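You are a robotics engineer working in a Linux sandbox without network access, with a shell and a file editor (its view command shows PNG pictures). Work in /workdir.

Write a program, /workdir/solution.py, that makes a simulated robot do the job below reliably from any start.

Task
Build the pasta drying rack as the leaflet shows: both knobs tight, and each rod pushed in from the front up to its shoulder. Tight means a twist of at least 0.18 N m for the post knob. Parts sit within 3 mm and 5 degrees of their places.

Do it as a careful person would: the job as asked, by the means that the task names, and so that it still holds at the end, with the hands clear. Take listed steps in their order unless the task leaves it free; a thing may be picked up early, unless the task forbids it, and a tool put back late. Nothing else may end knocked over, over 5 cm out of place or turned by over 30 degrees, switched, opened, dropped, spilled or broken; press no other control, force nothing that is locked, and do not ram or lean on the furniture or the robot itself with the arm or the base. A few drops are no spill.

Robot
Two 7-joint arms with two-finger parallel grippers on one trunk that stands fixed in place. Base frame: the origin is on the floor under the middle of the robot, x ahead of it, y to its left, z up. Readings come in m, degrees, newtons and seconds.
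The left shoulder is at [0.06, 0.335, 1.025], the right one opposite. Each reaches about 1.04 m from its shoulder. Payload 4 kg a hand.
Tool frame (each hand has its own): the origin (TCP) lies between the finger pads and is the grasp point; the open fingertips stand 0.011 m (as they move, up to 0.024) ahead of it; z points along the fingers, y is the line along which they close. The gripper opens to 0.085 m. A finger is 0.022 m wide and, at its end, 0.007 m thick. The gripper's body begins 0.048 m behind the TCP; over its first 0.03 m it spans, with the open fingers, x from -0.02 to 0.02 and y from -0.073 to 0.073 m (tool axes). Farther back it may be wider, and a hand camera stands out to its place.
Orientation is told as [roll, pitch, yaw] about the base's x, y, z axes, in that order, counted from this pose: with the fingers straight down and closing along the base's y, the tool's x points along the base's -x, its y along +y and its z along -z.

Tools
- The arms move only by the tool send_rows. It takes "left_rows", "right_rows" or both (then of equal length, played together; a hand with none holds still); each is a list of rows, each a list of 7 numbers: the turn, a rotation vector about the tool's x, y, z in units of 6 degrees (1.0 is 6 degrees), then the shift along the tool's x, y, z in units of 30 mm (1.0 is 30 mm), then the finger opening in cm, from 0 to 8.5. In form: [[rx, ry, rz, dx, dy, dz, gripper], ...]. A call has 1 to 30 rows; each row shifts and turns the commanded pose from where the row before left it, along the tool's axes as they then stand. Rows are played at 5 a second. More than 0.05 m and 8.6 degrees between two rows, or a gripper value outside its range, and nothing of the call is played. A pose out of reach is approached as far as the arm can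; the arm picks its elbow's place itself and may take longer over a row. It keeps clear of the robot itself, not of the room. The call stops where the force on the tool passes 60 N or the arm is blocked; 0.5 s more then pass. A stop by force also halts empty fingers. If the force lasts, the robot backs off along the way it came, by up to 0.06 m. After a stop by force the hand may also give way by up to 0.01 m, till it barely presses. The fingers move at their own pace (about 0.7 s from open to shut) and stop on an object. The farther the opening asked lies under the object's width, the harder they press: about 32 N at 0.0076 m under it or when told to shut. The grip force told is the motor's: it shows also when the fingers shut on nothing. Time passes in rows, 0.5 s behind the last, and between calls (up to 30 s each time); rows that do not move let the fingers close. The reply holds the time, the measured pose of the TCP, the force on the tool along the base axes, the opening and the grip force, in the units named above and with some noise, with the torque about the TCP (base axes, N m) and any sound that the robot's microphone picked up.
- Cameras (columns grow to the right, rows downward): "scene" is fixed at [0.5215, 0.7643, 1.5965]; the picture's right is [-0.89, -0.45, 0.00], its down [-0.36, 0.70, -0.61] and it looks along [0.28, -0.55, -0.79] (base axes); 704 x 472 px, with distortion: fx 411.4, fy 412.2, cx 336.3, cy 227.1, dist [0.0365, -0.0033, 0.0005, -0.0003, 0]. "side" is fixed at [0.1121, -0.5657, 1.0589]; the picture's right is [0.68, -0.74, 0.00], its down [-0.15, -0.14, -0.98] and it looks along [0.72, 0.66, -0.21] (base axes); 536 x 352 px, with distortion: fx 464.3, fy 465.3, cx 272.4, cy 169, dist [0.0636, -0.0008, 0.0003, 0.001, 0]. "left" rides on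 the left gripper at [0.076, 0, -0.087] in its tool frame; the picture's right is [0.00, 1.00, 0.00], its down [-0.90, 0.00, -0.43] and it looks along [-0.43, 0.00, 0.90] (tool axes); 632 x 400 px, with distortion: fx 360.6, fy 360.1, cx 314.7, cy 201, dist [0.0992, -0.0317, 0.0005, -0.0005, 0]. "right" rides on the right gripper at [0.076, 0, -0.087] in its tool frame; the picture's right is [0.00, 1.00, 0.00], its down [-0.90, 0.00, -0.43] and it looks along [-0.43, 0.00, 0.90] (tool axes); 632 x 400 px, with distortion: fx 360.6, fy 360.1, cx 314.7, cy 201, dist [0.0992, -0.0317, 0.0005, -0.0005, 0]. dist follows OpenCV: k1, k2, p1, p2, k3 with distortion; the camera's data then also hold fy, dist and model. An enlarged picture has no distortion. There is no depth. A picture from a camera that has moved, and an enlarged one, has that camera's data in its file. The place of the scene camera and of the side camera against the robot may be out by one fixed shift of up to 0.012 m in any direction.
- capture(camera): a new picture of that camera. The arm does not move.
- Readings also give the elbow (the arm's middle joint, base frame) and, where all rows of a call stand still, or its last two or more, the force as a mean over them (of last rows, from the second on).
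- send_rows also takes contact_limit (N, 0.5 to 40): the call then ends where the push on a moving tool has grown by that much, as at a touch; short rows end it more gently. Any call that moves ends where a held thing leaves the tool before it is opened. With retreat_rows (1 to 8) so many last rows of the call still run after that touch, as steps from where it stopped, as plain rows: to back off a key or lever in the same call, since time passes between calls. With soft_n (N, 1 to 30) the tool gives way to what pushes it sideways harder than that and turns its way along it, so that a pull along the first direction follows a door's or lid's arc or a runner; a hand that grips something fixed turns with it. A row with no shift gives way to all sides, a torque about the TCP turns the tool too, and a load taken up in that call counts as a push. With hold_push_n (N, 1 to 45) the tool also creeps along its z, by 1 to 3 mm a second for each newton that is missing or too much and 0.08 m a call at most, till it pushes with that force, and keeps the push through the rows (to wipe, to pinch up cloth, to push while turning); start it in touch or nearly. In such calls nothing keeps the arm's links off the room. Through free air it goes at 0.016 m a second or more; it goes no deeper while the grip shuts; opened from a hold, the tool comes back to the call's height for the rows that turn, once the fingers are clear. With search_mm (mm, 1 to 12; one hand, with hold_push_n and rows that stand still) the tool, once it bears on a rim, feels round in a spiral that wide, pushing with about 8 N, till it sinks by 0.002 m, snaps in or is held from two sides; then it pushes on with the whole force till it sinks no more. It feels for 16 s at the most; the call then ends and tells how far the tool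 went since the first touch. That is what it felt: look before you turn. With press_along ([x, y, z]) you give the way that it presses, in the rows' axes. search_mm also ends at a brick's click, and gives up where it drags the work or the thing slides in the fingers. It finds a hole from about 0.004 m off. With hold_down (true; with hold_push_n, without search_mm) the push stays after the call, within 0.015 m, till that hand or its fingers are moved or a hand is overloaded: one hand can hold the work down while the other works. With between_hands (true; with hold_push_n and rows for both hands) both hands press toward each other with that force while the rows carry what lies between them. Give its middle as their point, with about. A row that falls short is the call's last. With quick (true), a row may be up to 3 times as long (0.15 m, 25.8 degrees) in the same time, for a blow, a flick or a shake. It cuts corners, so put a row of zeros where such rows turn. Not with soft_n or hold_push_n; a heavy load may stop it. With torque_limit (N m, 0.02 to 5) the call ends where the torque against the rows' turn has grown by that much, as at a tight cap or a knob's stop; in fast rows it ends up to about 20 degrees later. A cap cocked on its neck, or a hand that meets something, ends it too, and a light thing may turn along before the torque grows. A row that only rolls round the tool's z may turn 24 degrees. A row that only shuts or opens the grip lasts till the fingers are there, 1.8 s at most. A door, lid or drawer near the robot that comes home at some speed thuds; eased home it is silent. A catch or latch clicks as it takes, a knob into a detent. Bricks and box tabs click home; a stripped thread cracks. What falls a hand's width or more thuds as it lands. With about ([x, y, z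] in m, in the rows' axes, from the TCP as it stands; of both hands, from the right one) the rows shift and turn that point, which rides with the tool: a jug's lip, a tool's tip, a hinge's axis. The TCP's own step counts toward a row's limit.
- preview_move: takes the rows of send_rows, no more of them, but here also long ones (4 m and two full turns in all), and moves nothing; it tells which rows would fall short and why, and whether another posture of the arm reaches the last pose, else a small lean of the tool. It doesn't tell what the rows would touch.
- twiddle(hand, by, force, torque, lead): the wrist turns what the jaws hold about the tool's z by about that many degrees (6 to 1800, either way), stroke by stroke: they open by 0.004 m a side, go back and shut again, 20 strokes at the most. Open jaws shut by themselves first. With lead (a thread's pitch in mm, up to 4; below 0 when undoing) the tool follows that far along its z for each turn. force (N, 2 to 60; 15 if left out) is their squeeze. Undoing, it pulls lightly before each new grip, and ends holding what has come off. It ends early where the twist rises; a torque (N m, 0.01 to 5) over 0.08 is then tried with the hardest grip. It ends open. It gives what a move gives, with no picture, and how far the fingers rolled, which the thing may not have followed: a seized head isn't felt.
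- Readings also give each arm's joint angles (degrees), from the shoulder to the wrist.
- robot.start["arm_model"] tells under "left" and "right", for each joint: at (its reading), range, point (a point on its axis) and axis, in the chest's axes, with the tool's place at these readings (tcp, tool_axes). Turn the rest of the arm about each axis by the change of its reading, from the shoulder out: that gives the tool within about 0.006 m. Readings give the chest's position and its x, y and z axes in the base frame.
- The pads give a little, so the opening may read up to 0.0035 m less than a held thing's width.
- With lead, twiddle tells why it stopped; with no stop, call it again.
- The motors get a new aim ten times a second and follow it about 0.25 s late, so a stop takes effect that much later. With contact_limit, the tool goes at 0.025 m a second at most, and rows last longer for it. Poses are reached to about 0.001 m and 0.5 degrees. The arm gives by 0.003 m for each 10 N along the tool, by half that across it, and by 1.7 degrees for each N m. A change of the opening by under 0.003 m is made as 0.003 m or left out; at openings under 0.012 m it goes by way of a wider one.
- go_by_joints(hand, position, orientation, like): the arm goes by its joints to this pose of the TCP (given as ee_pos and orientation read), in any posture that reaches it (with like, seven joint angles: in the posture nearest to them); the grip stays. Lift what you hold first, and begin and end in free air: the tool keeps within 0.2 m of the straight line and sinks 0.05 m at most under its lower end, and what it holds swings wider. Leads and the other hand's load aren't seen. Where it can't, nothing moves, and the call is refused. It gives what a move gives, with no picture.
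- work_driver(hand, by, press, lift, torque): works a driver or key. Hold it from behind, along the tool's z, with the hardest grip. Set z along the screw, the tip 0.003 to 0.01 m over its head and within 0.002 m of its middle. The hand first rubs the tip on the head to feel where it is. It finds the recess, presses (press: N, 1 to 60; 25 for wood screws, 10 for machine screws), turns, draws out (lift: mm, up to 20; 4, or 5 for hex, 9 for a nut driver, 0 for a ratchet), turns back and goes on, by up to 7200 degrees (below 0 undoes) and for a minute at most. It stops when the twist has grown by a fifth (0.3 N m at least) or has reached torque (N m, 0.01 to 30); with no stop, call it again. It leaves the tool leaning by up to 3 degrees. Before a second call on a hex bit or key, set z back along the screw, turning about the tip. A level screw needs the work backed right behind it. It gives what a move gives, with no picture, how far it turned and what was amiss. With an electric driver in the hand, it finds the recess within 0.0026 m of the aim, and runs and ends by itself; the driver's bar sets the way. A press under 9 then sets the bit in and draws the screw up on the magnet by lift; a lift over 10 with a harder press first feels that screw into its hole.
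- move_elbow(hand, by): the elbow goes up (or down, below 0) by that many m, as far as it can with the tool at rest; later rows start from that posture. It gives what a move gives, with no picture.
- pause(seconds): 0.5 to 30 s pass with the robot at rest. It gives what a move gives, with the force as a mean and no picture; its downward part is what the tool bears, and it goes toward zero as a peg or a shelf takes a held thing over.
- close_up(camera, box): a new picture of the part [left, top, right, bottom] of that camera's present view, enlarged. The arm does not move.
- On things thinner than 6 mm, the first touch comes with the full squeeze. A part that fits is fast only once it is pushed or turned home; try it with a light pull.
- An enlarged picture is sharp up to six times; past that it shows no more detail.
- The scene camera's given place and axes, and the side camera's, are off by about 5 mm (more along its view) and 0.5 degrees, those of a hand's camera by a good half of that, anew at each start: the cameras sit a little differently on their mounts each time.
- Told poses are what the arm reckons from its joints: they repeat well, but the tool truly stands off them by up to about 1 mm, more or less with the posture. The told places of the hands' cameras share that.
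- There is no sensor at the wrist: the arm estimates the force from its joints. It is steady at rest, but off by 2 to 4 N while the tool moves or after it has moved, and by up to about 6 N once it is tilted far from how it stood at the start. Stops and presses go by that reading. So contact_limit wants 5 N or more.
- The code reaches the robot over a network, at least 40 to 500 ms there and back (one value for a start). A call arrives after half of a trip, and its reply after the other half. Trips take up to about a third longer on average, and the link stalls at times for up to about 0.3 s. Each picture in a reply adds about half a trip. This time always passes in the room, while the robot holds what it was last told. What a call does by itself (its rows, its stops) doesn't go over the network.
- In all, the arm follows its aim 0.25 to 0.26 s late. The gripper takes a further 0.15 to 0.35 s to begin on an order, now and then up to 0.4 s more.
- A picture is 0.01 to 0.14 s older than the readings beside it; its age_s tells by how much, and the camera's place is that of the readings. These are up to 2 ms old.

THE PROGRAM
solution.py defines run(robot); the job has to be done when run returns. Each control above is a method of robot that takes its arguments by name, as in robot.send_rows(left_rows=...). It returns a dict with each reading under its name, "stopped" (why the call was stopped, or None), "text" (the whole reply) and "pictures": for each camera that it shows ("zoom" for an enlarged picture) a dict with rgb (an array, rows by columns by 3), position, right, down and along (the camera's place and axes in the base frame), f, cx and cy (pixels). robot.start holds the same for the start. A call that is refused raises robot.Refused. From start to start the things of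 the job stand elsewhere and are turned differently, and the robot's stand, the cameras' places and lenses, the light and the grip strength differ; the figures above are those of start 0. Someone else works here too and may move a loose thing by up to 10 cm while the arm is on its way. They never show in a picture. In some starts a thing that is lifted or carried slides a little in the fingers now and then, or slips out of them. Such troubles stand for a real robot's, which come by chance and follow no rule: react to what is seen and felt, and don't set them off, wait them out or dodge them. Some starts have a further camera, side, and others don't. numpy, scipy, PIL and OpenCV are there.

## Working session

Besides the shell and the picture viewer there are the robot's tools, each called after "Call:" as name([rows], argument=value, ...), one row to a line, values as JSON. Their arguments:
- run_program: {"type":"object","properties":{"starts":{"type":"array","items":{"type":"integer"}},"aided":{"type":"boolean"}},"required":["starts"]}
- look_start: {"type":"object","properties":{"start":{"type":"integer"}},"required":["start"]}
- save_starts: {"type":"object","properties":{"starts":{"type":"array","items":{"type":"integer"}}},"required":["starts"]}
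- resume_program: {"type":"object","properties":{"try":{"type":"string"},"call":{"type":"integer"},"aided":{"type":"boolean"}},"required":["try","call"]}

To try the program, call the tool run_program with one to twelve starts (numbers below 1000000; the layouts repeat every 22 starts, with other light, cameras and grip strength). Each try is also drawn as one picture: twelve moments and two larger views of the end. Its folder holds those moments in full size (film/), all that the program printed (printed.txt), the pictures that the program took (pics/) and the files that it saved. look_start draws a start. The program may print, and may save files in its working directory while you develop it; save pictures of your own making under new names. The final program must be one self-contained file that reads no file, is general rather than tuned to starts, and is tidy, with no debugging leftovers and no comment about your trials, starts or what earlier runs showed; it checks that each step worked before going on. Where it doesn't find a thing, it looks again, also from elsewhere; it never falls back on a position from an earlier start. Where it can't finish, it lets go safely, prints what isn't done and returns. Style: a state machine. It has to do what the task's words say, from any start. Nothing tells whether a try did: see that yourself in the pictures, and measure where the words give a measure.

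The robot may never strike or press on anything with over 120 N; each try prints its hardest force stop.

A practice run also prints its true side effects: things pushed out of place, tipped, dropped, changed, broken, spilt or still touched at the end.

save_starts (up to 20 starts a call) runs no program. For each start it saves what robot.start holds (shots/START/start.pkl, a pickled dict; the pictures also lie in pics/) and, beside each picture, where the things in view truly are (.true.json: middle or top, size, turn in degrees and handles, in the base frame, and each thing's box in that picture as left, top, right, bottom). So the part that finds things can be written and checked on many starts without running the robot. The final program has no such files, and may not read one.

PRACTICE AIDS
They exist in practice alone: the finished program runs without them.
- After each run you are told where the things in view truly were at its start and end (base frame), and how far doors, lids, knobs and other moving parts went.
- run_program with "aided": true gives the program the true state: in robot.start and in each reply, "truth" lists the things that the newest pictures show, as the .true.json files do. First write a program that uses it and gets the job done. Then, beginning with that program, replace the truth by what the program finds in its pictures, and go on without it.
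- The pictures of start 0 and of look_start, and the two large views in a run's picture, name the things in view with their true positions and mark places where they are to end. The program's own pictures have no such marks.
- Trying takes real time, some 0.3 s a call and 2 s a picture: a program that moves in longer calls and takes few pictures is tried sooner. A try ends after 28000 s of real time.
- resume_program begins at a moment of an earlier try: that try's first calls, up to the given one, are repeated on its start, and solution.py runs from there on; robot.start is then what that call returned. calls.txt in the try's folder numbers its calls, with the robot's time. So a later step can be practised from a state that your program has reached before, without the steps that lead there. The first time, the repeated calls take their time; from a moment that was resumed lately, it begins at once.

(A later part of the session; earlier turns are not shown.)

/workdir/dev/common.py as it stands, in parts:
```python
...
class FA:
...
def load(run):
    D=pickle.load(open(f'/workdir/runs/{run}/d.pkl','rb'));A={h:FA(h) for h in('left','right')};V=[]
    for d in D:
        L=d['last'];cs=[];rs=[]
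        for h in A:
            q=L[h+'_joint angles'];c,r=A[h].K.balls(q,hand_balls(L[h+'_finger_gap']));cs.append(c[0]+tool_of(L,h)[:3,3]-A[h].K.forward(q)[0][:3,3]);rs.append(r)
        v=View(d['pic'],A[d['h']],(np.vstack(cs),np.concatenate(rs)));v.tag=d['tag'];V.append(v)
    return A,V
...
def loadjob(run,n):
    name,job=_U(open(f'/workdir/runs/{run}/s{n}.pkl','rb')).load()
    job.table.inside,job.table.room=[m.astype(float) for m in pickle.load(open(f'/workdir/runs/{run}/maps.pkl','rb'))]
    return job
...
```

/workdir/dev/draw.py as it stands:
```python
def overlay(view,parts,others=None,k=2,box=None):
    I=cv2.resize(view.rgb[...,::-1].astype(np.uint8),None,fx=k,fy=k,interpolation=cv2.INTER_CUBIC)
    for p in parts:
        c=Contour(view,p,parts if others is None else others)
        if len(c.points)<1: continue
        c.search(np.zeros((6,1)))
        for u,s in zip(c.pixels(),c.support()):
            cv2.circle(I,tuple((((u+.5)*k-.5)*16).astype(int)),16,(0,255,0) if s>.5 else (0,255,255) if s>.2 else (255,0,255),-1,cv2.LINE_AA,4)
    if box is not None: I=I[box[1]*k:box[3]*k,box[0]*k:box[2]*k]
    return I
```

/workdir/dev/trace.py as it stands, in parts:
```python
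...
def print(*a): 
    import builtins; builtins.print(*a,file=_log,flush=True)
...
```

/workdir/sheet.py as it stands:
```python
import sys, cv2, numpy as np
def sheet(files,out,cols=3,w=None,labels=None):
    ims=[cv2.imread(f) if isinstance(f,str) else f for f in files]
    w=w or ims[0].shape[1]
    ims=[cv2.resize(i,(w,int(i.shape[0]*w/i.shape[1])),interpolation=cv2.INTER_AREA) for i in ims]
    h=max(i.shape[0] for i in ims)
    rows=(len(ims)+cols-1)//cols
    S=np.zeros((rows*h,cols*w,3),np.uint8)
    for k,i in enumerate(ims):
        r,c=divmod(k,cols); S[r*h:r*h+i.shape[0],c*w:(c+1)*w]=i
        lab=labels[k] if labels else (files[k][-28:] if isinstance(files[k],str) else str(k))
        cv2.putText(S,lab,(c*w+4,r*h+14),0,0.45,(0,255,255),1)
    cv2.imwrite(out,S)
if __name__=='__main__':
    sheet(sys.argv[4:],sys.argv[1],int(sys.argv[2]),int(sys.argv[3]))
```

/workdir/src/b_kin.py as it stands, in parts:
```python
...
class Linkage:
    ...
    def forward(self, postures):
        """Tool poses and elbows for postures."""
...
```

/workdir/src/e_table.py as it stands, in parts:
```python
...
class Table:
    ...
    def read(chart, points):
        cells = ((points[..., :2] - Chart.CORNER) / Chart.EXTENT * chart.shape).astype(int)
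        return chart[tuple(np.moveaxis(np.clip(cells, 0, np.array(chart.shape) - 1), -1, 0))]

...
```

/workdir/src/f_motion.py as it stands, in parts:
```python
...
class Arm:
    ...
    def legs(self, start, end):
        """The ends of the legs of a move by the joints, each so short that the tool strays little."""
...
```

```bash
cd /workdir && cat src/h_job.py
```

```text
# ---------------------------------------------------------------- the job

# A way for an arm to take hold of a part.
Take = namedtuple("Take", "cost arm grasp way")

# Tool poses from which each hand looks over the table: ahead of and outward from its shoulder, heading, lean.
LOOKOUTS = ((0.44, -0.16, -25, 20), (0.66, -0.16, -10, 38), (0.66, 0.16, 10, 35), (0.44, 0.16, 0, 25))
MORE_LOOKOUTS = ((0.36, -0.05, 15, 25), (0.54, -0.3, -50, 30), (0.7, 0.0, 0, 50), (0.56, 0.08, 45, 30))


class Job:
    """The state machine. Each state is a method that returns the next one."""

    PATIENCE = 14                               # how often a state may come up for one seat

    def __init__(self, robot):
        readings = dict(robot.start)
        self.table = Table(min(readings["left_ee_pos"][2], readings["right_ee_pos"][2]) - 0.1)
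        self.arms = left, right = [Arm(name, robot, readings, self.table) for name in ("left", "right")]
        left.other, right.other = right, left
        self.seats, self.seat = [], None
        self.arm, self.grasp, self.way = left, None, None       # the working arm, its grasp, its way to the seat
        self.visits = Counter()

    def run(self, state):
        while state:
            self.visits[self.seat, state.__name__] += 1
            if self.visits[self.seat, state.__name__] > self.PATIENCE:
                state = self.finish
            for arm in self.arms:
                arm.whim = 0.5 * max(self.visits[self.seat, "recover"] - 1, 0)
            try:
                state = state()
            except Trouble as trouble:
                print(f"{self.seat.name if self.seat else 'rack'}: {trouble}")
                state = self.recover

    # -- states

    def survey(self):
        """Finds the table and the parts, and measures how the cameras sit on the hands."""
        views = self.look_around(LOOKOUTS)
        self.table.parts.clear()
        self.table.find_top(views)
        views = self.find_missing(views)
        self.table.find_room(views)
        foot = self.table.every(FOOT)[0]
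        for arm in self.arms:
            views += arm.look_at(foot.middle, [foot], 0.3, 45, count=3)
            arm.park()
        self.table.calibrate(views)
        foot.pose = foot.like(turn(Z, np.degrees(np.arctan2(foot.middle[1], foot.middle[0])) / 2))
        self.seats = seats_of(foot)
        return self.choose

    def choose(self):
        self.seat = next((seat for seat in self.seats if not seat.done), None)
        if self.seat is None:
            return self.inspect
        return self.verify if self.seat.part else self.pick

    def pick(self):
        """Takes a part for the seat, after a look at it from close by."""
        parts = sorted(self.table.every(self.seat.shape, fitted=False),
                       key=lambda part: norm(part.middle - self.seat.place()[:3, 3]))
        for seat, part in itertools.product((self.seat, None), parts):
            take = self.best_take(part, seat)
            if take:
                break
        else:
            raise Trouble(f"there is no {self.seat.shape.name} that the fingers get round")
        arm, before = take.arm, part.pose
        arm.begin(take.way)
        arm.fingers(WIDE_OPEN)
        if part in self.table.refresh([arm.picture()], self.table.loose()):
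            raise Trouble(f"the {part.shape.name} is no longer where it was")
        distance, angle = apart(part.pose, before)
        if distance > 4 * MM or angle > 3:
            return self.pick
        self.close_on(part, take, part.pose @ inv(before) @ take.way.path)
        if not self.seat.holds(part):
            arm.slide(pose(12 * MM * Z) @ arm.aim, pace=4 * MM)
            arm.slide(pose(50 * MM * Z) @ arm.aim)
        elif part.shape is ROD:
            self.seat.push(arm)
            return self.release
        elif not self.draw_out():
            return self.release
        self.find_load([arm.picture()])
        return self.bring

    def bring(self):
        """Carries the part near its place, if the hand can put it in as it holds it."""
        arm = self.arm
        self.way = self.seat.way(arm, inv(arm.grip), self.grasp.opening, arm.load, haste=0.2)
        if self.way is None:
            return self.regrasp
        arm.begin(self.way)
        return self.line_up

    def regrasp(self):
        """Hands the part over, or lays it down, so that it can be taken in a way that serves."""
        if self.arm.load.shape is BEAM and self.hand_over():
            return self.bring
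        self.put_down(self.seat)
        return self.pick

    def line_up(self):
        """Lets the part hover before its place, and measures the one against the other from three sides."""
        arm, seat, part = self.arm, self.seat, self.arm.load
        self.find_load([self.watch(), arm.picture()])
        distance, angle = apart(self.tool_at(seat.depth + STAND_OFF), arm.tool)
        if distance > 20 * MM or angle > 6:
            return self.bring
        arm.feel(self.tool_at(seat.depth + HOVER))
        views = [arm.other.picture()]
        views += [self.watch(unlike=views), arm.picture()]
        if not self.table.measure(views, [part] + seat.bases(), arm.play_of_load()):
            raise Trouble(f"the {part.shape.name} is not seen before its place")
        arm.hold(part)
        distance, angle = apart(self.tool_at(seat.depth + HOVER), arm.tool)
        return self.insert if distance < 6 * MM and angle < 3 else self.bring

    def insert(self):
        """Puts the part in. If that fails it is drawn out again, unless it sticks."""
        try:
            self.seat.drive(self.arm, self.tool_at, self.glance)
        except Trouble:
            if not self.arm.load or self.draw_out():
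                raise
        return self.release

    def release(self):
        """Leaves the part in its place; a knob gets its first turns before."""
        arm, seat = self.arm, self.seat
        seat.take(arm.load)
        arm.load = None
        if seat.shape is KNOB:
            self.screw(720)
        arm.fingers(self.grasp.opening)
        arm.slide(backed(arm.aim, 50 * MM), pace=10 * MM)
        return self.verify

    def verify(self):
        """Looks whether the part sits in its place; if it does not seem to, again from other sides."""
        seat, part = self.seat, self.seat.part
        parts = [part] + seat.bases()
        sits = seat.is_home if seat.fast else seat.holds
        if not (self.table.measure([arm.picture() for arm in self.arms], parts, FRESH_LEEWAY) and sits(part)
                or self.table.measure(self.look_at_seat(), parts, FOUND_LEEWAY) and sits(part)):
            seat.take(None)
            raise Trouble(f"the {part.shape.name} does not sit in its place")
        if not seat.fast:
            return self.tighten
        part.pose, seat.done = seat.at_rest(part), True
        return self.choose

    def tighten(self):
        seat, knob = self.seat, self.seat.part
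        takes = [Take(way.cost + grasp.cost, arm, grasp, way) for arm in self.arms for grasp in KNOB.grasps[:8:2]
                 for way in [seat.way(arm, grasp.tool, grasp.opening, knob)] if way]
        if not takes:
            raise Trouble("no hand reaches the knob")
        _, self.arm, self.grasp, self.way = min(takes, key=lambda take: take.cost)
        self.arm.begin(self.way)
        self.arm.fingers(self.grasp.opening)
        start = self.way.path[1] @ inv(self.grasp.tool)
        if not self.arm.feel(pose(knob.pose[:3, 3], start[:3, :3]) @ self.grasp.tool):
            raise Trouble("the fingers met something beside the knob")
        seat.fast = self.screw(min(900, max(seat.errors(knob).short, 0) / THREAD_LEAD * 360 + 500))
        self.arm.slide(backed(self.arm.aim, 50 * MM), pace=10 * MM)
        return self.verify

    def inspect(self):
        """A last look at the whole rack. A rod that has worked its way out is put in again."""
        parts = [seat.part for seat in self.seats] + self.table.every(FOOT)
        tops = [seat.place()[:3, 3] for seat in self.seats if seat.shape is KNOB]
        views = []
        for arm in self.arms:
            arm.other.park()
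            views += arm.look_at(tops, parts, 0.34, 45, count=2, unlike=views)
        if not self.table.measure(views, parts):
            print("The last look does not show all parts of the rack.")
        for seat in self.seats:
            seat.done = seat.is_home(seat.part)
        undone = {seat.shape for seat in self.seats if not seat.done}
        return self.choose if undone == {ROD} else self.finish

    def recover(self):
        """After a trouble: tries again with the part in hand, or else takes stock of everything."""
        for arm in self.arms:
            arm.back_off()
        if not self.seats:
            return self.survey
        if self.arm.load and self.visits[self.seat, "recover"] % 3:
            return self.bring
        if self.arm.load:
            self.put_down()
        self.take_stock()
        return self.choose

    def finish(self):
        for arm in sorted(self.arms, key=lambda arm: arm.load is None):
            try:
                if arm.load:
                    self.set_aside()
                arm.back_off()
                arm.park()
            except Trouble as trouble:
                print(f"end: {trouble}")
        undone = [seat.name for seat in self.seats if not seat.done] if self.seats else ["the whole rack"]
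        print(f"Not done: {', '.join(undone)}." if undone else "The rack is built.")

    # -- looking

    def look_around(self, lookouts):
        views = []
        for arm in self.arms:
            arm.other.park()
            side = arm.linkage.side
            for ahead, outward, heading, lean in lookouts:
                tool = leaning(arm.linkage.shoulder + (ahead, side * outward, 0.1), side * heading, lean)
                if arm.can_stand(tool):
                    arm.travel(tool)
                    arm.fingers(WIDE_OPEN)
                    views.append(arm.picture())
        return views

    def find_missing(self, views):
        """Looks for the missing parts in the views, and then from elsewhere."""
        self.table.find_missing(views)
        if self.table.missing():
            views = views + self.look_around(MORE_LOOKOUTS)
            self.table.find_missing(views, raised=(0, 15, 30))
        if not self.table.every(FOOT):
            raise Trouble("the foot is not found")
        return views

    def take_stock(self):
        """Brings all parts up to date. A part that is not on the table may have stayed in its seat."""
        table, foot, seat = self.table, self.seats[0].foot, self.seat
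        views = self.look_around(LOOKOUTS)
        for part in table.refresh(views, table.loose()):
            table.parts.remove(part)
        if foot in table.parts and fitted_alone(views, FOOT, foot.pose, ARM_LEEWAY, table.standing())[0] < SEEN:
            table.parts.remove(foot)
        if seat and not seat.part and seat.shape in table.missing() and foot in table.parts:
            depths = np.arange(0, seat.depth, 10 * MM)
            table.adopt(self.look_at_seat(), seat.shape, [seat.short_of(seat.place(), depth) for depth in depths])
        views = self.find_missing(views)
        table.refresh(views, table.loose())
        table.move_rack(foot)

    def look_at_seat(self):
        seat, views = self.seat, []
        subjects = seat.bases() + [seat.part]
        for arm in self.arms:
            arm.other.park()
            views += arm.look_at(seat.marks(), subjects, *seat.viewing, unlike=views)
        return views

    def watch(self, unlike=()):
        """A picture of the held part and its place, taken by the other hand from where it may stay."""
        arm, seat = self.arm, self.seat
        views = arm.other.look_at(seat.marks(), [arm.load] + seat.bases(), *seat.viewing,
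                                  avoid=arm.sweep(self.way), unlike=unlike)
        if not views:
            raise Trouble("the other hand finds no place to watch from")
        return views[0]

    def find_load(self, views):
        """Finds the held part in the views, even if it has slid or swung in the fingers."""
        arm, part = self.arm, self.arm.load
        others = self.table.standing()
        pad, across, play = carry(arm.tool, PAD), arm.tool[:3, 1], arm.play_of_load()
        best, frame = fitted_alone(views, part.shape, part.pose, play, others)
        for swing, slide in [(s * a, 0) for a in (7, 14, 22, 31, 42, 55, 70) for s in (1, -1)] + [
                (0, s * d) for d in (12, 24, 38, 54, 72) for s in (1, -1)]:
            if best < (0.7 if swing else 0.93):
                guess = turn(across, swing, pad) @ part.pose if swing else frame @ pose(slide * MM * Z)
                support, found = fitted_alone(views, part.shape, guess, play, others)
                if support > best + 0.04:
                    best, frame = support, found
        if best > SEEN:
            part.pose = frame
            arm.hold(part)

    def glance(self):
        """The errors of the held part as both cameras show it now; what is believed stays as it is."""
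        parts = [self.arm.load] + self.seat.bases()
        views = [arm.picture() for arm in self.arms]
        before = [part.pose for part in parts]
        if not self.table.measure(views, parts, self.arm.play_of_load()):
            raise Trouble(f"the {self.seat.shape.name} is not seen going in")
        errors = self.seat.errors(self.arm.load)
        for part, frame in zip(parts, before):
            part.pose = frame
        return errors

    # -- handling

    def tool_at(self, short):
        """The tool's pose with the held part that far short of home."""
        symmetries = self.seat.shape.symmetries
        home = self.seat.place() @ symmetries[self.way.index % len(symmetries)]
        return self.seat.short_of(home, short) @ inv(self.arm.grip)

    def draw_out(self):
        """Sets the held part straight and draws it out of its place. Tells whether it came."""
        arm, seat = self.arm, self.seat
        short, place = seat.errors(arm.load).short, Part(seat.shape, seat.place()).like(arm.load.pose)
        if short < seat.depth - 5 * MM:
            arm.slide(seat.short_of(place, short) @ inv(arm.grip), pace=2 * MM, degrees=1, contact_limit=8)
        return arm.feel(seat.short_of(arm.aim, seat.depth + STAND_OFF - short), limit=10)

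    def best_take(self, part, seat, arms=None, avoid=None, endings=None):
        """The easiest way to take a part so that it can go to the seat. A lying part is taken from above."""
        best, endings = None, {} if endings is None else endings
        lying = part.middle[2] < self.table.height + 80 * MM
        grasps = sorted(enumerate(part.shape.grasps), key=lambda pair: pair[1].cost)
        for (k, grasp), arm in itertools.product(grasps, arms or self.arms):
            if best and best.cost < grasp.cost + 0.3 or seat and not grasp.final:
                continue
            tools = part.pose @ part.shape.symmetries @ grasp.tool
            across = tools[:, :3, 1]
            away = unit(Z - across[:, 2:] * across) if lying else -tools[:, :3, 2]
            paths = np.repeat(tools[:, None], 4, axis=1)
            paths[..., :3, 3] += np.array([75, 35, 15, 0])[:, None] * MM * away[:, None]
            way = arm.best_way(paths, hand_balls(grasp.opening), 4 * np.abs(across[:, 2]) * lying, avoid=avoid)
            if way and seat and (arm, k) not in endings:
                ending = seat.way(arm, grasp.tool, grasp.opening, part)
                endings[arm, k] = ending.cost if ending else np.inf
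            cost = grasp.cost + way.cost + (endings[arm, k] if seat else 0) if way else np.inf
            if cost < (best.cost if best else np.inf):
                best = Take(cost, arm, grasp, way)
        return best

    def close_on(self, part, take, path):
        """Follows the path to a part and grips it."""
        arm, grasp = take.arm, take.grasp
        arm.fingers(grasp.opening)
        arm.slide(path[1])
        if not arm.creep(path[-1], (0, 0, 0)) and apart(arm.tool, path[-1])[0] > 3 * MM:
            arm.slide(path[0])
            raise Trouble(f"the fingers met something beside the {part.shape.name}")
        arm.fingers(0.0)
        if abs(arm.gap - grasp.width + MM) > 3 * MM:
            arm.fingers(grasp.opening)
            arm.slide(path[0])
            raise Trouble(f"the fingers did not get the {part.shape.name}")
        part.pose = arm.tool @ inv(grasp.tool)
        arm.hold(part)
        self.arm, self.grasp = arm, grasp

    def hand_over(self):
        giver, part, endings = self.arm, self.arm.load, {}
        spots = np.array(list(itertools.product(np.arange(0.5, 0.8, 0.05), (-0.05, 0.05, 0.15), (0.15, 0.34))))
        spots = spots[self.table.read(self.table.inside, spots) > 0.06]
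        frames = np.array([pose(spot + self.table.height * Z) @ turn(Z, heading) @ stance @ symmetry
                           for spot in spots for heading in (60, 90, 120)
                           for stance in part.shape.stances for symmetry in part.shape.symmetries])
        tools = frames @ inv(giver.grip)
        paths = np.stack([tools, backed(tools, 50 * MM)], axis=1)
        for way in itertools.islice(giver.ways(paths, giver.body(), 3 * frames[:, 2, 3], [part], MARGINS), 60):
            part.pose = frames[way.index]
            take = self.best_take(part, self.seat, [giver.other], giver.linkage.balls(
                way.postures, hand_balls(self.grasp.opening)), endings)
            part.pose = giver.tool @ giver.grip
            if take:
                giver.other.park()
                giver.begin(way)
                take.arm.fingers(take.grasp.opening)
                take.arm.begin(take.way)
                self.measure_load([arm.picture() for arm in self.arms])
                opening = self.grasp.opening
                self.close_on(part, take, part.pose @ inv(frames[way.index]) @ take.way.path)
                giver.let_go(opening)
                giver.slide(backed(giver.aim, 50 * MM))
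                giver.park()
                return True
        return False

    def put_down(self, seat=None):
        """Lays the held part on a free spot of the table; with a seat, so that it can be taken for that one."""
        arm, part, table, endings = self.arm, self.arm.load, self.table, {}
        shape = part.shape
        frames = np.array([pose((x, y, table.height)) @ turn(Z, heading) @ stance
                           for x in np.arange(0.45, 0.85, 0.04) for y in np.arange(-0.5, 0.6, 0.05)
                           for heading in range(0, 360, 30) for stance in shape.stances[:2]])
        centres = shape.balls[:, :3] @ np.swapaxes(frames[:, :3, :3], 1, 2) + frames[:, None, :3, 3]
        gaps = np.min([other.distance(centres) for other in table.parts if other is not part]
                      + [table.read(table.room, centres), table.read(table.inside, centres) + 0.07], axis=(0, 2))
        frames = frames[(gaps > 0.045) & (table.read(table.inside, centres.mean(axis=1)) > 0.06)]
        for frame in sorted(frames, key=lambda frame: norm(carry(frame, shape.middle) - part.middle * (0.8, 0.8, 1))):
            tools = frame @ shape.symmetries @ inv(arm.grip)
            paths = np.stack([pose(up * MM * Z) @ tools for up in (70, 20, 2)], axis=1)
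            way = arm.best_way(paths, hand_balls(self.grasp.opening), 4 * np.abs(tools[:, 2, 1]), [part])
            part.pose = frame
            serves = way and way.cost < 3 and (seat is None or self.best_take(part, seat, endings=endings))
            part.pose = arm.tool @ arm.grip
            if serves:
                arm.begin(way)
                arm.feel(pose(-3 * MM * Z) @ way.path[-1], limit=6)
                arm.let_go(self.grasp.opening)
                part.pose = frame
                arm.slide(way.path[0])
                return
        raise Trouble(f"there is no spot to lay the {shape.name} down")

    def set_aside(self):
        """Lets go of the held part on a free spot or, failing that, on whatever is under it."""
        arm = self.arm
        try:
            self.put_down()
        except Trouble:
            if arm.load:
                height = carry(arm.load.pose, arm.load.shape.corners)[:, 2].min() - self.table.height
                arm.feel(pose(-height * Z) @ arm.aim, limit=5)
                arm.let_go(self.grasp.opening)

    def screw(self, degrees):
        """Turns the knob between the fingers by about that much. Tells whether it has become tight.

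        The studs are too far off for an upright hand, so the leaning hand swings round the stud, stroke by
        stroke. The pads slide on the knob at about twice the twist asked for, which spares the thread.
        """
        arm, seat, knob = self.arm, self.seat, self.seat.part
        arc = seat.ARCS[self.way.index // len(KNOB.symmetries)]
        start, axis, left = arm.aim, knob.pose[:3, 3], max(seat.errors(knob).short, 0)
        first_posture, firm = arm.posture, 0
        for _ in range(int(np.ceil(degrees / arc))):
            sink = min(left, THREAD_LEAD * arc / 360)
            stroke = [pose(-share * sink * Z) @ turn(Z, -share * arc, axis) @ start
                      for share in np.linspace(0, 1, int(np.ceil(arc / 7.5)) + 1)]
            arm.fingers(0.0)
            if abs(arm.gap - self.grasp.width) > 3 * MM:
                break
            went = arm.slide(*stroke[1:])
            left, start = left - sink, pose(-sink * Z) @ start
            firm = firm + 1 if went and left < 0.8 * MM and self.resists(axis) else 0
            arm.fingers(self.grasp.opening)
            if firm == 2 or not went or not arm.slide(*stroke[-2:0:-1], start):
                break
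            if np.abs(arm.posture - first_posture).max() > 45:
                break
        arm.fingers(self.grasp.opening)
        knob.pose = seat.short_of(seat.place(), left)
        return firm == 2

    def resists(self, axis):
        """Whether the knob at once puts up more than the twist asked for, several times in a row."""
        arm, rest = self.arm, self.arm.aim
        for _ in range(3):
            arm.fingers(self.grasp.opening)
            arm.slide(rest)
            arm.fingers(0.0)
            if arm.slide(turn(Z, -3.5, axis) @ rest, degrees=0.5, torque_limit=0.22):
                return False
        return True


def run(robot):
    job = Job(robot)
    job.run(job.survey)
```

```bash
cd /workdir && cat dev/common.py dev/trace.py resume.py brief.sh && ls runs | tail -30
```

```text
import pickle,sys,time,glob
for _f in sorted(glob.glob('/workdir/src/[a-z]_*.py')): exec(compile(open(_f).read(),_f,'exec'))
sys.path.insert(0,'/workdir')
from sheet import sheet
np.set_printoptions(precision=2,suppress=True,linewidth=170)
exec(open('/workdir/dev/draw.py').read())
TRUTH=pickle.load(open('/workdir/truth_all.pkl','rb'))
S0=pickle.load(open('/workdir/shots/0/start.pkl','rb'))
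class FA:
    def __init__(s,h): s.name=h;s.mount=np.zeros(6);s.table_tint=np.zeros(3);s.K=Linkage(S0['arm_model'][h],pose(S0['chest position'],np.array(S0['chest axes']).T))
def tool_of(L,h): return pose(L[h+'_ee_pos'],Rotation.from_euler('xyz',L[h+'_orientation'],degrees=True).as_matrix()@np.diag([-1,1,-1]))
def load(run):
    D=pickle.load(open(f'/workdir/runs/{run}/d.pkl','rb'));A={h:FA(h) for h in('left','right')};V=[]
    for d in D:
        L=d['last'];cs=[];rs=[]
        for h in A:
            q=L[h+'_joint angles'];c,r=A[h].K.balls(q,hand_balls(L[h+'_finger_gap']));cs.append(c[0]+tool_of(L,h)[:3,3]-A[h].K.forward(q)[0][:3,3]);rs.append(r)
        v=View(d['pic'],A[d['h']],(np.vstack(cs),np.concatenate(rs)));v.tag=d['tag'];V.append(v)
    return A,V
class _U(pickle.Unpickler):
    def persistent_load(s,i):
        if i=='robot': return None
        if i.startswith('class '): return globals()[i[6:]]
        return next(x for x in SHAPES if x.name==i)
def loadfit(run,n):
    vs,lee,b,others=_U(open(f'/workdir/runs/{run}/fit{n}.pkl','rb')).load();V=[]
    for pic,mount,tint,rng in vs:
        a=FA('left');a.mount=mount;a.table_tint=tint
        v=View(pic,a,(pic['position'][None]+pic['along']*50,np.array([0.01])));v.arm_range=rng.astype('f4');V.append(v)
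    after={p:p.pose for p in b}
    for p in b: p.pose=b[p]
    return V,lee,after,others
def loadjob(run,n):
    name,job=_U(open(f'/workdir/runs/{run}/s{n}.pkl','rb')).load()
    job.table.inside,job.table.room=[m.astype(float) for m in pickle.load(open(f'/workdir/runs/{run}/maps.pkl','rb'))]
    return job
def rectify(v,frame,z0,z1,w=14,k=6):
    eye=carry(inv(frame),v.pose[:3,3]);side=unit(np.cross(Z,eye))
    zs=np.arange(z0*k,z1*k)/k*MM;ws=np.arange(-w*k,w*k)/k*MM
    P=zs[None,:,None]*Z+ws[:,None,None]*side
    I=cv2.remap(v.rgb,v.project(carry(frame,P)).astype('f4'),None,cv2.INTER_CUBIC).clip(0,255)[...,::-1].astype('u1').copy()
    for z in range(z0,z1):
        if z%5==0: cv2.line(I,((z-z0)*k,0),((z-z0)*k,22 if z%10==0 else 10),(0,0,255) if z else (0,255,255),1)
    return I
# ---- development tracing (not part of the final program)
import time as _time, pickle as _pickle, traceback as _tb
np.set_printoptions(precision=1,suppress=True,linewidth=200)
_log=open('log.txt','w');_J=[None];_N=[0];_C=[0]
def print(*a): 
    import builtins; builtins.print(*a,file=_log,flush=True)
def _E(e): return np.r_[e[0]*1e3,e[1]*1e3,e[2],e[3]*1e3 if len(e[3])>1 else []]
def _now(): return _J[0].arms[0].readings['time_s']
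def _wrap(cls,name,before=None,after=None):
    f=getattr(cls,name)
    def g(self,*a,**k):
        if before: before(self,*a,**k)
        r=f(self,*a,**k)
        if after: after(self,r,*a,**k)
        return r
    g.__name__=name;setattr(cls,name,g)
class _P(_pickle.Pickler):
    def persistent_id(s,o):
        if isinstance(o,Shape): return o.name
        if _J[0] and o is _J[0].arms[0].robot: return 'robot'
        if isinstance(o,type) and globals().get(o.__name__) is o and o.__name__!='Rotation': return 'class '+o.__name__
def _dump(o,f):
    with open(f,'wb') as h: _P(h).dump(o)
_S=[0]
def _state(name):
    def b(self):
        _J[0]=self;_S[0]+=1;print(f'[{_now():.0f}s cpu {_time.process_time():.0f}] #{_S[0]} call {_C[0]} == {name} {self.seat.name if self.seat else ""}')
        for k in ('pictures','truth'): self.arms[0].readings.pop(k,None)
        t=self.table;big=t.inside,t.room
        if t.room is not None and not os.path.exists('maps.pkl'): _pickle.dump([x.astype('f2') for x in big],open('maps.pkl','wb'))
        t.inside=t.room=None
        try:_dump((name,self),f's{_S[0]}.pkl')
        except Exception as e: print('no dump',e)
        t.inside,t.room=big
    _wrap(Job,name,b)
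import os
for _n in 'survey pick bring regrasp line_up insert release verify tighten recover finish turn_rack inspect push_home'.split():
    if hasattr(Job,_n): _state(_n)
def _called(self,r,control,**k):
    ex=[l for l in r['text'].split('\n') if l and not l.startswith(('stops so','left_','right_','chest','time_s','left joints','right joints'))]
    if ex and control!='capture' and 'torque_limit' not in k: print('    !',self.name,control,[e[:110] for e in ex],r.get(self.name+'_ft_force'))
    if control=='go_by_joints':
        d=np.array(r[self.name+'_joint angles'])-k['like']
        if np.abs(d).max()>15: print('    posture off',self.name,np.array(k['like']).round(),d.round())
    if control=='capture': _N[0]+=1
def _count(self,*a,**k): _C[0]+=1
_wrap(Arm,'call',_count,after=_called)
def _pic(self,v): v.n=_N[0]
_wrap(Arm,'picture',after=_pic)
_wrap(Arm,'begin',lambda s,w:print('    begin',s.name,f'cost {w.cost:.2f} idx {w.index}',w.postures[0].round(),w.path[0][:3,3]*1000))
_wrap(Job,'close_on',lambda s,p,t,path:print('    take',t.arm.name,f'cost {t.cost:.2f} at',t.grasp.tool[:3,3]*1000,'z',t.grasp.tool[:3,2].round(2)*10,'open',round(t.grasp.opening*1000)),lambda s,r,p,t,path:print('    gap',t.arm.gap,t.arm.readings[t.arm.name+'_grasp_force']))
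_wrap(Job,'glance',after=lambda s,r:print('    glance',_E(r)))
_wrap(Job,'resists',after=lambda s,r,*a:print('    resists',r))
_wrap(Job,'screw',after=lambda s,r,*a:print('    screwed',a,r,s.arm.posture))
_wrap(Seat,'is_home',after=lambda s,r,p:print('    home',s.name,r,_E(s.errors(p))))
def _fl0(s,v): s._g=s.arm.grip
def _fl1(s,r,v):
    six=difference(s.arm.grip,s._g);p=s.arm.load;sup=fitted_alone(v,p.shape,p.pose,ARM_LEEWAY*.01,[o for o in s.table.parts if o.fitted])[0];_F[0]+=1
    print(f'    load{_F[0]} {sup:.2f}',(carry(s.arm.grip,p.shape.middle)-carry(s._g,p.shape.middle))*1e3,np.degrees(six[3:]))
    cv2.imwrite(f'fit{_F[0]}.jpg',np.hstack([overlay(x,[p],s.table.parts,k=1) for x in v]))
_wrap(Job,'find_load',_fl0,_fl1)
def _ad0(s,*a): s._n=len(s.parts)
def _ad1(s,r,*a):
    if _S[0]>1: print('    adopted',[(p.shape.name,p.middle*1e3) for p in s.parts[s._n:]])
_wrap(Table,'adopt',_ad0,_ad1)
_fit=fit;_F=[0]
def fit(views,leeways,others,mounts=False):
    b={p:p.pose for p in leeways};nud=[v.nudge for v in views];r=_fit(views,leeways,others,mounts)
    import sys
    if sys._getframe(1).f_code.co_name not in('fitted_alone',):
        _F[0]+=1
        def d(p):
            six=difference(p.pose,b[p]);return f'{p.shape.name} {r[p]:.2f} {(p.middle-carry(b[p],p.shape.middle))*1000} {np.degrees(six[3:])}' if len(leeways)<4 else f'{p.shape.name} {r[p]:.2f}/{norm(six[:3])*1000:.1f}'
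        print(f'    fit{_F[0]}',' | '.join(d(p) for p in leeways if r[p]>0 or len(leeways)<4))
        if len(views)<=4:
            ims=[overlay(v,list(leeways),others,k=1) for v in views];cv2.imwrite(f'fit{_F[0]}.jpg',np.hstack(ims))
            _dump(([(dict(rgb=v.rgb.astype('u1'),f=v.focal[0],fy=v.focal[1],cx=v.centre[0],cy=v.centre[1],dist=v.distortion,position=v.told[:3,3],right=v.told[:3,0],down=v.told[:3,1],along=v.told[:3,2]),v.arm.mount,v.arm.table_tint,v.arm_range.astype('f2')) for v in views],leeways,b,list(others)),f'fit{_F[0]}.pkl')
    return r
_run=run
def run(robot):
    try: _run(robot)
    except Exception: print(_tb.format_exc());raise

_SCR=[None]
def _s0(s,*a): _SCR[0]=[]
def _s1(s,r,*a): print('    twists',' '.join(_SCR[0]));_SCR[0]=None
_wrap(Job,'screw',_s0,_s1)
def _f0(s,o): s._t=s.readings[s.name+'_torque'][2] if s.opening<.029 and o>.03 else None
def _f1(s,r,o):
    if _SCR[0] is not None and s._t is not None: _SCR[0].append(f"{s._t*100:.0f}>{s.readings[s.name+'_torque'][2]*100:.0f}")
_wrap(Arm,'fingers',_f0,_f1)
_call0=Arm.call
def _call(self,control,**k):
    if control!='go_by_joints': return _call0(self,control,**k)
    line=np.linspace(self.posture,k['like'],20);B=self.linkage.balls(line,hand_balls(self.gap));g=gap_between(B,self.other.balls(hand_balls(self.other.gap)))
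    rec=dict(h=self.name,a=self.posture,b=k['like'],o=self.other.posture,ga=self.gap,go=self.other.gap,g=g,ok=False)
    try:
        r=_call0(self,control,**k);rec['ok']=True;return r
    except NoWay: print('    REFUSED gaps',(g[[0,-1]]*1e3),round(g.min()*1e3),self.posture.round(),np.round(k['like']));raise
    finally: _pickle.dump(rec,open('legs.pkl','ab'))
Arm.call=_call
class _U(_pickle.Unpickler):
    def persistent_load(s,i):
        if i=='robot': return s.robot
        if i.startswith('class '): return globals()[i[6:]]
        return next(x for x in SHAPES if x.name==i)
def _load(robot,blob,maps):
    import io
    u=_U(io.BytesIO(blob));u.robot=robot;name,job=u.load()
    job.table.inside,job.table.room=[m.astype(float) for m in _pickle.loads(maps)]
    if robot is not None: job.arms[0].readings.update({k:v for k,v in robot.start.items() if k.startswith(('left_','right_','time'))})
    _J[0]=job;return name,job
#!/usr/bin/env python3
# resume.py RUN STATE [experiment.py]  -> solution.py ; prints the call number
import sys,os,re,zlib,base64
run,n=sys.argv[1],int(sys.argv[2]);os.system('/workdir/build.sh dev >/dev/null')
d=f'/workdir/runs/{run}/';m=re.search(rf'#{n} call (\d+) (.*)',open(d+'log.txt').read())
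call=int(m.group(1)) if m else -1
enc=lambda f:base64.b64encode(zlib.compress(open(d+f,'rb').read())).decode()
s=open('/workdir/solution.py').read()+f"""
import zlib,base64
_B=[zlib.decompress(base64.b64decode(x)) for x in ({enc(f's{n}.pkl')!r},{enc('maps.pkl')!r})]
def experiment(job,name): job.run(getattr(job,name))
"""+(open(sys.argv[3]).read() if len(sys.argv)>3 else '')+f"""
def _run(robot):
    _C[0]={call};_S[0]={n-1}
    name,job=_load(robot,*_B);experiment(job,name)
"""
open('/workdir/solution.py','w').write(s);print('try',run,'call',call,m and m.group(2))
#!/bin/bash
# troubles and notable lines of a run
for r in "$@"; do echo "--- $r: $(grep '^\[' runs/$r/log.txt | tail -1)"; awk '/^\[/{st=$4" "$6} /^[a-zA-Z]/{print st, $0} /REFUSED|posture off|^    !/{print st, $0} /== (regrasp|turn_rack|square)/{print}' runs/$r/log.txt | cut -c1-150 | head -${N:-25}; done
005_start8
006_start8
007_start8
008_start8
009_start8
010_start8
011_start0
012_start1
013_start8
015_start8
016_start8
017_start8
018_start8
019_start0
019_start15
019_start20
019_start3
019_start4
019_start5
020_start8
021_start8
022_start8
023_start8
024_start2
024_start8
025_start8
026_start8
027_start2
027_start6
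027_start8
```

View /workdir/start0/pics/000_scene.png

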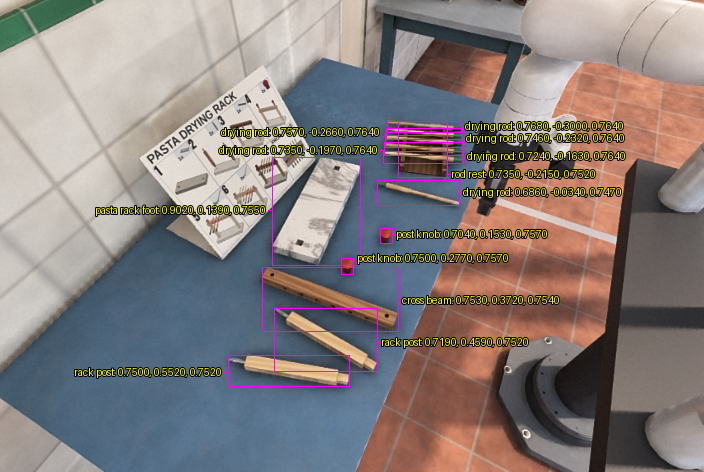

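```bash
cd /workdir && ./brief.sh 027_start8 027_start2 027_start6; ls runs/027_start6 | grep -v '^fit\|^s[0-9]'; ls v | tail -20
```

```text
--- 027_start8: [1274s cpu 121] #73 call 678 == finish left knob
#14 109 beam: the beam is no longer where it was
#19 169 beam: the beam is not seen going in
#27 217     REFUSED gaps [316.5 319.8] 314 [-23.  19. -17.  81. -43.  37.  23.] [-25.  26. -37.  78. -77.   2.  22.]
#27 217 right knob: go_by_joints was refused: it found no way there; nothing moved
#29 222     REFUSED gaps [336.9 339.5] 333 [-23.  19. -17.  81. -42.  37.  23.] [-26.  30. -45.  76. -96. -16.  22.]
#29 222 right knob: go_by_joints was refused: it found no way there; nothing moved
#31 223     REFUSED gaps [336.9 339.5] 333 [-23.  19. -17.  81. -42.  37.  23.] [-26.  30. -45.  76. -96. -16.  22.]
#31 223 right knob: go_by_joints was refused: it found no way there; nothing moved
#32 224     REFUSED gaps [583.2 662.5] 583 [-24.  11.  -3.  84.  -5.  72.  23.] [-37.  72. -32.  71. -59.  88.  82.]
#45 422 left knob: there is no knob that the fingers get round
#47 444 left knob: there is no knob that the fingers get round
#49 462 left knob: there is no knob that the fingers get round
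#51 480 left knob: there is no knob that the fingers get round
#53 498 left knob: there is no knob that the fingers get round
#55 516 left knob: there is no knob that the fingers get round
#57 534 left knob: there is no knob that the fingers get round
#59 552 left knob: there is no knob that the fingers get round
#61 570 left knob: there is no knob that the fingers get round
#63 588 left knob: there is no knob that the fingers get round
#65 606 left knob: there is no knob that the fingers get round
#67 624 left knob: there is no knob that the fingers get round
#69 642 left knob: there is no knob that the fingers get round
#71 660 left knob: there is no knob that the fingers get round
#73 678 Not done: left knob, rod 1, rod 2, rod 3, rod 4, rod 5, rod 6.
--- 027_start2: [391s cpu 51] #32 call 181 == regrasp beam
[196s cpu 36] #10 call 83 == regrasp left post
[303s cpu 40] #19 call 139 == regrasp beam
#19 139 beam: the right arm finds no free way
[321s cpu 42] #22 call 145 == regrasp beam
#22 145 beam: the right arm finds no free way
[323s cpu 43] #25 call 146 == regrasp beam
#25 146 beam: the right arm finds no free way
#26 147     ! left send_rows ['stopped in row 15 (left hand): the force on the tool changed by as much as was asked; the commanded pose now l'] [0.4, 
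[386s cpu 49] #29 call 178 == regrasp beam
#29 178 beam: the right arm finds no free way
[391s cpu 51] #32 call 181 == regrasp beam
#32 181 Traceback (most recent call last):
#32 181 AttributeError: 'Job' object has no attribute 'measure_load'
--- 027_start6: [1883s cpu 113] #95 call 968 == finish 
#15 143 beam: the right arm finds no free way
#17 143 beam: the right arm finds no free way
#19 143 beam: the right arm finds no free way
#21 170 beam: the beam has slipped out of the right hand
#22 179     REFUSED gaps [582. 551.] 543 [-23.  10.  -1.  85.  -5.  72.  23.] [-19.  86. -39.  47. -63.  86. 124.]
#25 222     REFUSED gaps [170.6  72.5] 67 [ 61.  26. -20. 116. -94. -92.  40.] [ 15.  32. -19. 123. -15. -92.  17.]
#40 468     REFUSED gaps [562.9 541. ] 495 [-19.  24. -24.  99. -24.  61. 100.] [-15.  36. -51.  81. -65. -16.  15.]
#40 468 left knob: go_by_joints was refused: it found no way there; nothing moved
#42 472     REFUSED gaps [562.9 546.3] 498 [-19.  24. -24.  99. -24.  61. 100.] [-15.  36. -51.  80. -65. -16.  15.]
#42 472 left knob: go_by_joints was refused: it found no way there; nothing moved
#44 473     REFUSED gaps [562.9 546.3] 498 [-19.  24. -24.  99. -24.  61. 100.] [-15.  36. -51.  80. -65. -16.  15.]
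#44 473 left knob: go_by_joints was refused: it found no way there; nothing moved
#66 745     REFUSED gaps [91.7 83.8] 64 [ -6.  46. -29. 113.  51. -49.  -4.] [ 16.  60. -11. 121.  28. -93.  58.]
#72 790     REFUSED gaps [ 92.  255.3] 92 [ -5.  36. -18. 114.  62. -54. -22.] [ -10.   71.  -11.   53.   94.  -90. -106.]
#91 933     ! right send_rows ['stopped in row 8 (right hand): the force on the tool changed by as much as was asked; the commanded pose now l'] [-3.3
#95 968 The rack is built.
calls.txt
film
film.png
legs.pkl
log.txt
maps.pkl
pics
printed.txt
solution.py
a.png
b.png
k1.png
k2.png
r1.png
r2.png
r3.png
room15.pkl
```

```bash
cd /workdir && cat dev/t4.py; cat > dev/t5.py <<'E'
exec(open('dev/common.py').read())
import itertools
K={h:FA(h).K for h in('left','right')}
recs=[]
for f in sorted(glob.glob('runs/*/legs.pkl')):
    h=open(f,'rb')
    try:
        job=loadjob(f.split('/')[1],int(sorted(glob.glob(f.replace('legs.pkl','s*.pkl')))[-1].split('/s')[-1][:-4]))
    except Exception as e: print(f,e);continue
    L={a.name:a.linkage for a in job.arms}
    while True:
        try:r=pickle.load(h)
        except EOFError:break
        r['run']=f.split('/')[1];r['K']=L[r['h']];recs.append(r)
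print(len(recs))
for r in recs:
    if not r['ok']:
        k=r['K'];line=np.linspace(r['a'],r['b'],20);T,E=k.forward(line);p=T[:,:3,3]
        stray=norm(p-np.linspace(p[0],p[-1],20),axis=1).max()
        print(r['run'][2:],r['h'][0],'from',p[0],'to',p[-1],'z',T[-1,:3,2],'elb',E[-1],'stray %.2f sink %.3f g %.3f'%(stray,p[[0,-1],2].min()-p[:,2].min(),r['g'].min()),np.round(r['b']),'sh',k.shoulder[2].round(3))
E
python3 dev/t5.py
```

```text
exec(open('/workdir/dev/common.py').read())
R=[]
for d in sys.argv[1:]:
    f=open(d+'/legs.pkl','rb')
    while True:
        try:R.append(pickle.load(f))
        except EOFError:break
K={h:FA(h).K for h in('left','right')};seen=set()
def feat(r):
    L=np.linspace(r['a'],r['b'],21);T,E=K[r['h']].forward(L);P=T[:,:3,3];W=P-K[r['h']].lengths[2]*T[:,:3,2]
    c,ra=K[r['h']].balls(L,hand_balls(r['ga']));low=(c[...,2]-ra).min(1)
    return f"{r['h']} {np.round(r['a'])}>{np.round(r['b'])} tcp {P[0].round(2)}>{P[-1].round(2)} w {W[-1].round(2)} e {E[-1].round(2)} stray {norm(P-np.linspace(P[0],P[-1],21),axis=1).max():.2f} sink {P[[0,-1],2].min()-P[:,2].min():.2f} low {low.min():.2f} g {r['g'].min():.3f}"
for r in R:
    k=tuple(np.round(np.array(r['b'])/10))
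    if not r['ok'] and r['g'].min()>0 and k not in seen: seen.add(k);print(feat(r).replace('. ',' ').replace('  ',' '))
print(len(R),'crossing ok',sum(r['ok'] and r['a'][5]*r['b'][5]<0 for r in R),'near0',sorted(round(r['b'][5]) for r in R if r['ok'] and abs(r['b'][5])<20))
for h in K:
    T,E=K[h].forward(np.array([r['b'] for r in R if r['ok'] and r['h']==h]));W=T[:,:3,3]-K[h].lengths[2]*T[:,:3,2]
    print(h,'tcp',T[:,:3,3].min(0),T[:,:3,3].max(0),'elbow',E.min(0),E.max(0),'wrist',W.min(0),W.max(0))
print(K['left'].limits,K['right'].limits, sorted(round(abs(r['b'][5])) for r in R if r['ok'])[-12:])
922
6_start8 l from [ 0.57 -0.09  0.98] to [ 0.56 -0.16  0.99] z [0.98 0.18 0.12] elb [ 0.19 -0.03  1.19] stray 0.05 sink 0.000 g 0.028 [ 71.  67.   0.  74. -79. -90.  88.] sh 1.025
6_start8 l from [ 0.48 -0.09  1.04] to [ 0.57 -0.08  1.07] z [0.94 0.19 0.3 ] elb [0.19 0.   1.25] stray 0.03 sink 0.000 g 0.036 [ 70.  58.   8.  91. -74. -92.  63.] sh 1.025
6_start8 l from [ 0.48 -0.09  1.04] to [ 0.56 -0.18  0.97] z [0.93 0.25 0.27] elb [ 0.17 -0.06  1.11] stray 0.06 sink 0.000 g 0.034 [ 74.  78.  10.  59. -84. -92.  42.] sh 1.025
6_start8 r from [0.59 0.1  0.98] to [0.58 0.14 0.98] z [ 0.98 -0.18  0.12] elb [0.21 0.02 1.2 ] stray 0.02 sink 0.000 g 0.054 [ 68.  66.  -0.  78. -77. -88.  85.] sh 1.025
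6_start8 r from [ 0.58 -0.02  1.03] to [ 0.57 -0.03  0.94] z [0.48 0.83 0.27] elb [ 0.46 -0.43  1.13] stray 0.04 sink 0.000 g 0.048 [-13.  75. -28. 117.  65. -85.  20.] sh 1.025
6_start8 l from [0.67 0.15 1.06] to [ 0.62 -0.11  0.98] z [ 0.7  -0.41 -0.58] elb [0.22 0.16 1.37] stray 0.03 sink 0.000 g -0.045 [ 47.  34.   6.  98. -55.  -9.  43.] sh 1.025
6_start8 l from [ 0.73 -0.08  1.2 ] to [ 0.57 -0.2   1.15] z [ 0.98 -0.11 -0.18] elb [0.11 0.07 1.35] stray 0.03 sink 0.000 g -0.078 [ 79.  40.  20.  80. -95. -50.  49.] sh 1.025
6_start8 l from [0.67 0.15 1.08] to [ 0.62 -0.11  1.03] z [ 0.73 -0.43 -0.54] elb [0.21 0.18 1.39] stray 0.03 sink 0.000 g -0.042 [ 47.  31.   6.  98. -57.  -9.  21.] sh 1.025
6_start8 l from [0.47 0.15 1.19] to [ 0.49 -0.12  0.86] z [ 0.39 -0.45 -0.8 ] elb [0.25 0.16 1.36] stray 0.08 sink 0.000 g -0.062 [ 42.  37.  -5. 106. -89.  -0.  71.] sh 1.025
6_start8 l from [0.47 0.15 1.19] to [ 0.49 -0.13  0.92] z [ 0.41 -0.53 -0.74] elb [0.24 0.2  1.38] stray 0.07 sink 0.000 g -0.065 [ 37.  32. -11. 107. -85.  -1.  97.] sh 1.025
6_start8 l from [ 0.7  -0.02  1.23] to [ 0.7  -0.18  0.98] z [ 0.63 -0.55 -0.55] elb [0.31 0.17 1.32] stray 0.04 sink 0.000 g -0.056 [ 34.  46.  -8.  78. -97.  -2.  45.] sh 1.025
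6_start8 l from [0.5  0.48 1.12] to [0.43 0.24 1.  ] z [ 0.15  0.65 -0.75] elb [0.19 0.21 1.41] stray 0.04 sink 0.000 g -0.038 [ 42.  25.  -0.  99.  36.  81. -43.] sh 1.025
7_start6 r from [ 0.49 -0.48  1.11] to [ 0.71 -0.11  0.97] z [0.   0.96 0.27] elb [ 0.45 -0.47  1.05] stray 0.10 sink 0.000 g 0.543 [-19.  86. -39.  47. -63.  86. 124.] sh 1.025
7_start6 l from [0.44 0.05 1.12] to [0.65 0.12 1.23] z [ 0.9  -0.14  0.41] elb [0.28 0.28 1.38] stray 0.05 sink 0.000 g 0.067 [ 15.  32. -19. 123. -15. -92.  17.] sh 1.025
7_start6 l from [0.49 0.2  0.98] to [0.82 0.11 1.22] z [ 0.91 -0.34 -0.24] elb [0.3  0.4  1.37] stray 0.09 sink 0.000 g 0.495 [-15.  36. -51.  81. -65. -16.  15.] sh 1.025
7_start6 l from [0.49 0.2  0.98] to [0.83 0.11 1.22] z [ 0.91 -0.34 -0.23] elb [0.3  0.4  1.36] stray 0.09 sink 0.000 g 0.498 [-15.  36. -51.  80. -65. -16.  15.] sh 1.025
7_start6 l from [0.49 0.2  0.98] to [0.83 0.11 1.22] z [ 0.91 -0.34 -0.23] elb [0.3  0.4  1.36] stray 0.09 sink 0.000 g 0.498 [-15.  36. -51.  80. -65. -16.  15.] sh 1.025
7_start6 r from [0.61 0.03 1.  ] to [0.59 0.05 0.96] z [0.65 0.75 0.12] elb [ 0.41 -0.23  1.23] stray 0.01 sink 0.000 g 0.064 [ 16.  60. -11. 121.  28. -93.  58.] sh 1.025
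7_start6 r from [ 0.61 -0.02  1.05] to [ 0.74 -0.1   1.03] z [0.08 0.99 0.12] elb [ 0.45 -0.4   1.16] stray 0.07 sink 0.000 g 0.092 [ -10.   71.  -11.   53.   94.  -90. -106.] sh 1.025
7_start8 r from [ 0.74 -0.31  1.22] to [ 0.83 -0.29  1.3 ] z [ 0.96  0.21 -0.16] elb [ 0.23 -0.41  1.4 ] stray 0.03 sink 0.000 g 0.314 [-25.  26. -37.  78. -77.   2.  22.] sh 1.025
7_start8 r from [ 0.74 -0.31  1.22] to [ 0.85 -0.32  1.27] z [ 0.97  0.06 -0.26] elb [ 0.25 -0.43  1.39] stray 0.07 sink 0.000 g 0.333 [-26.  30. -45.  76. -96. -16.  22.] sh 1.025
7_start8 r from [ 0.74 -0.31  1.22] to [ 0.85 -0.32  1.27] z [ 0.97  0.06 -0.26] elb [ 0.25 -0.43  1.39] stray 0.07 sink 0.000 g 0.333 [-26.  30. -45.  76. -96. -16.  22.] sh 1.025
7_start8 r from [ 0.51 -0.48  1.11] to [ 0.64 -0.25  0.99] z [0.08 0.99 0.12] elb [ 0.38 -0.58  1.16] stray 0.09 sink 0.012 g 0.583 [-37.  72. -32.  71. -59.  88.  82.] sh 1.025
```

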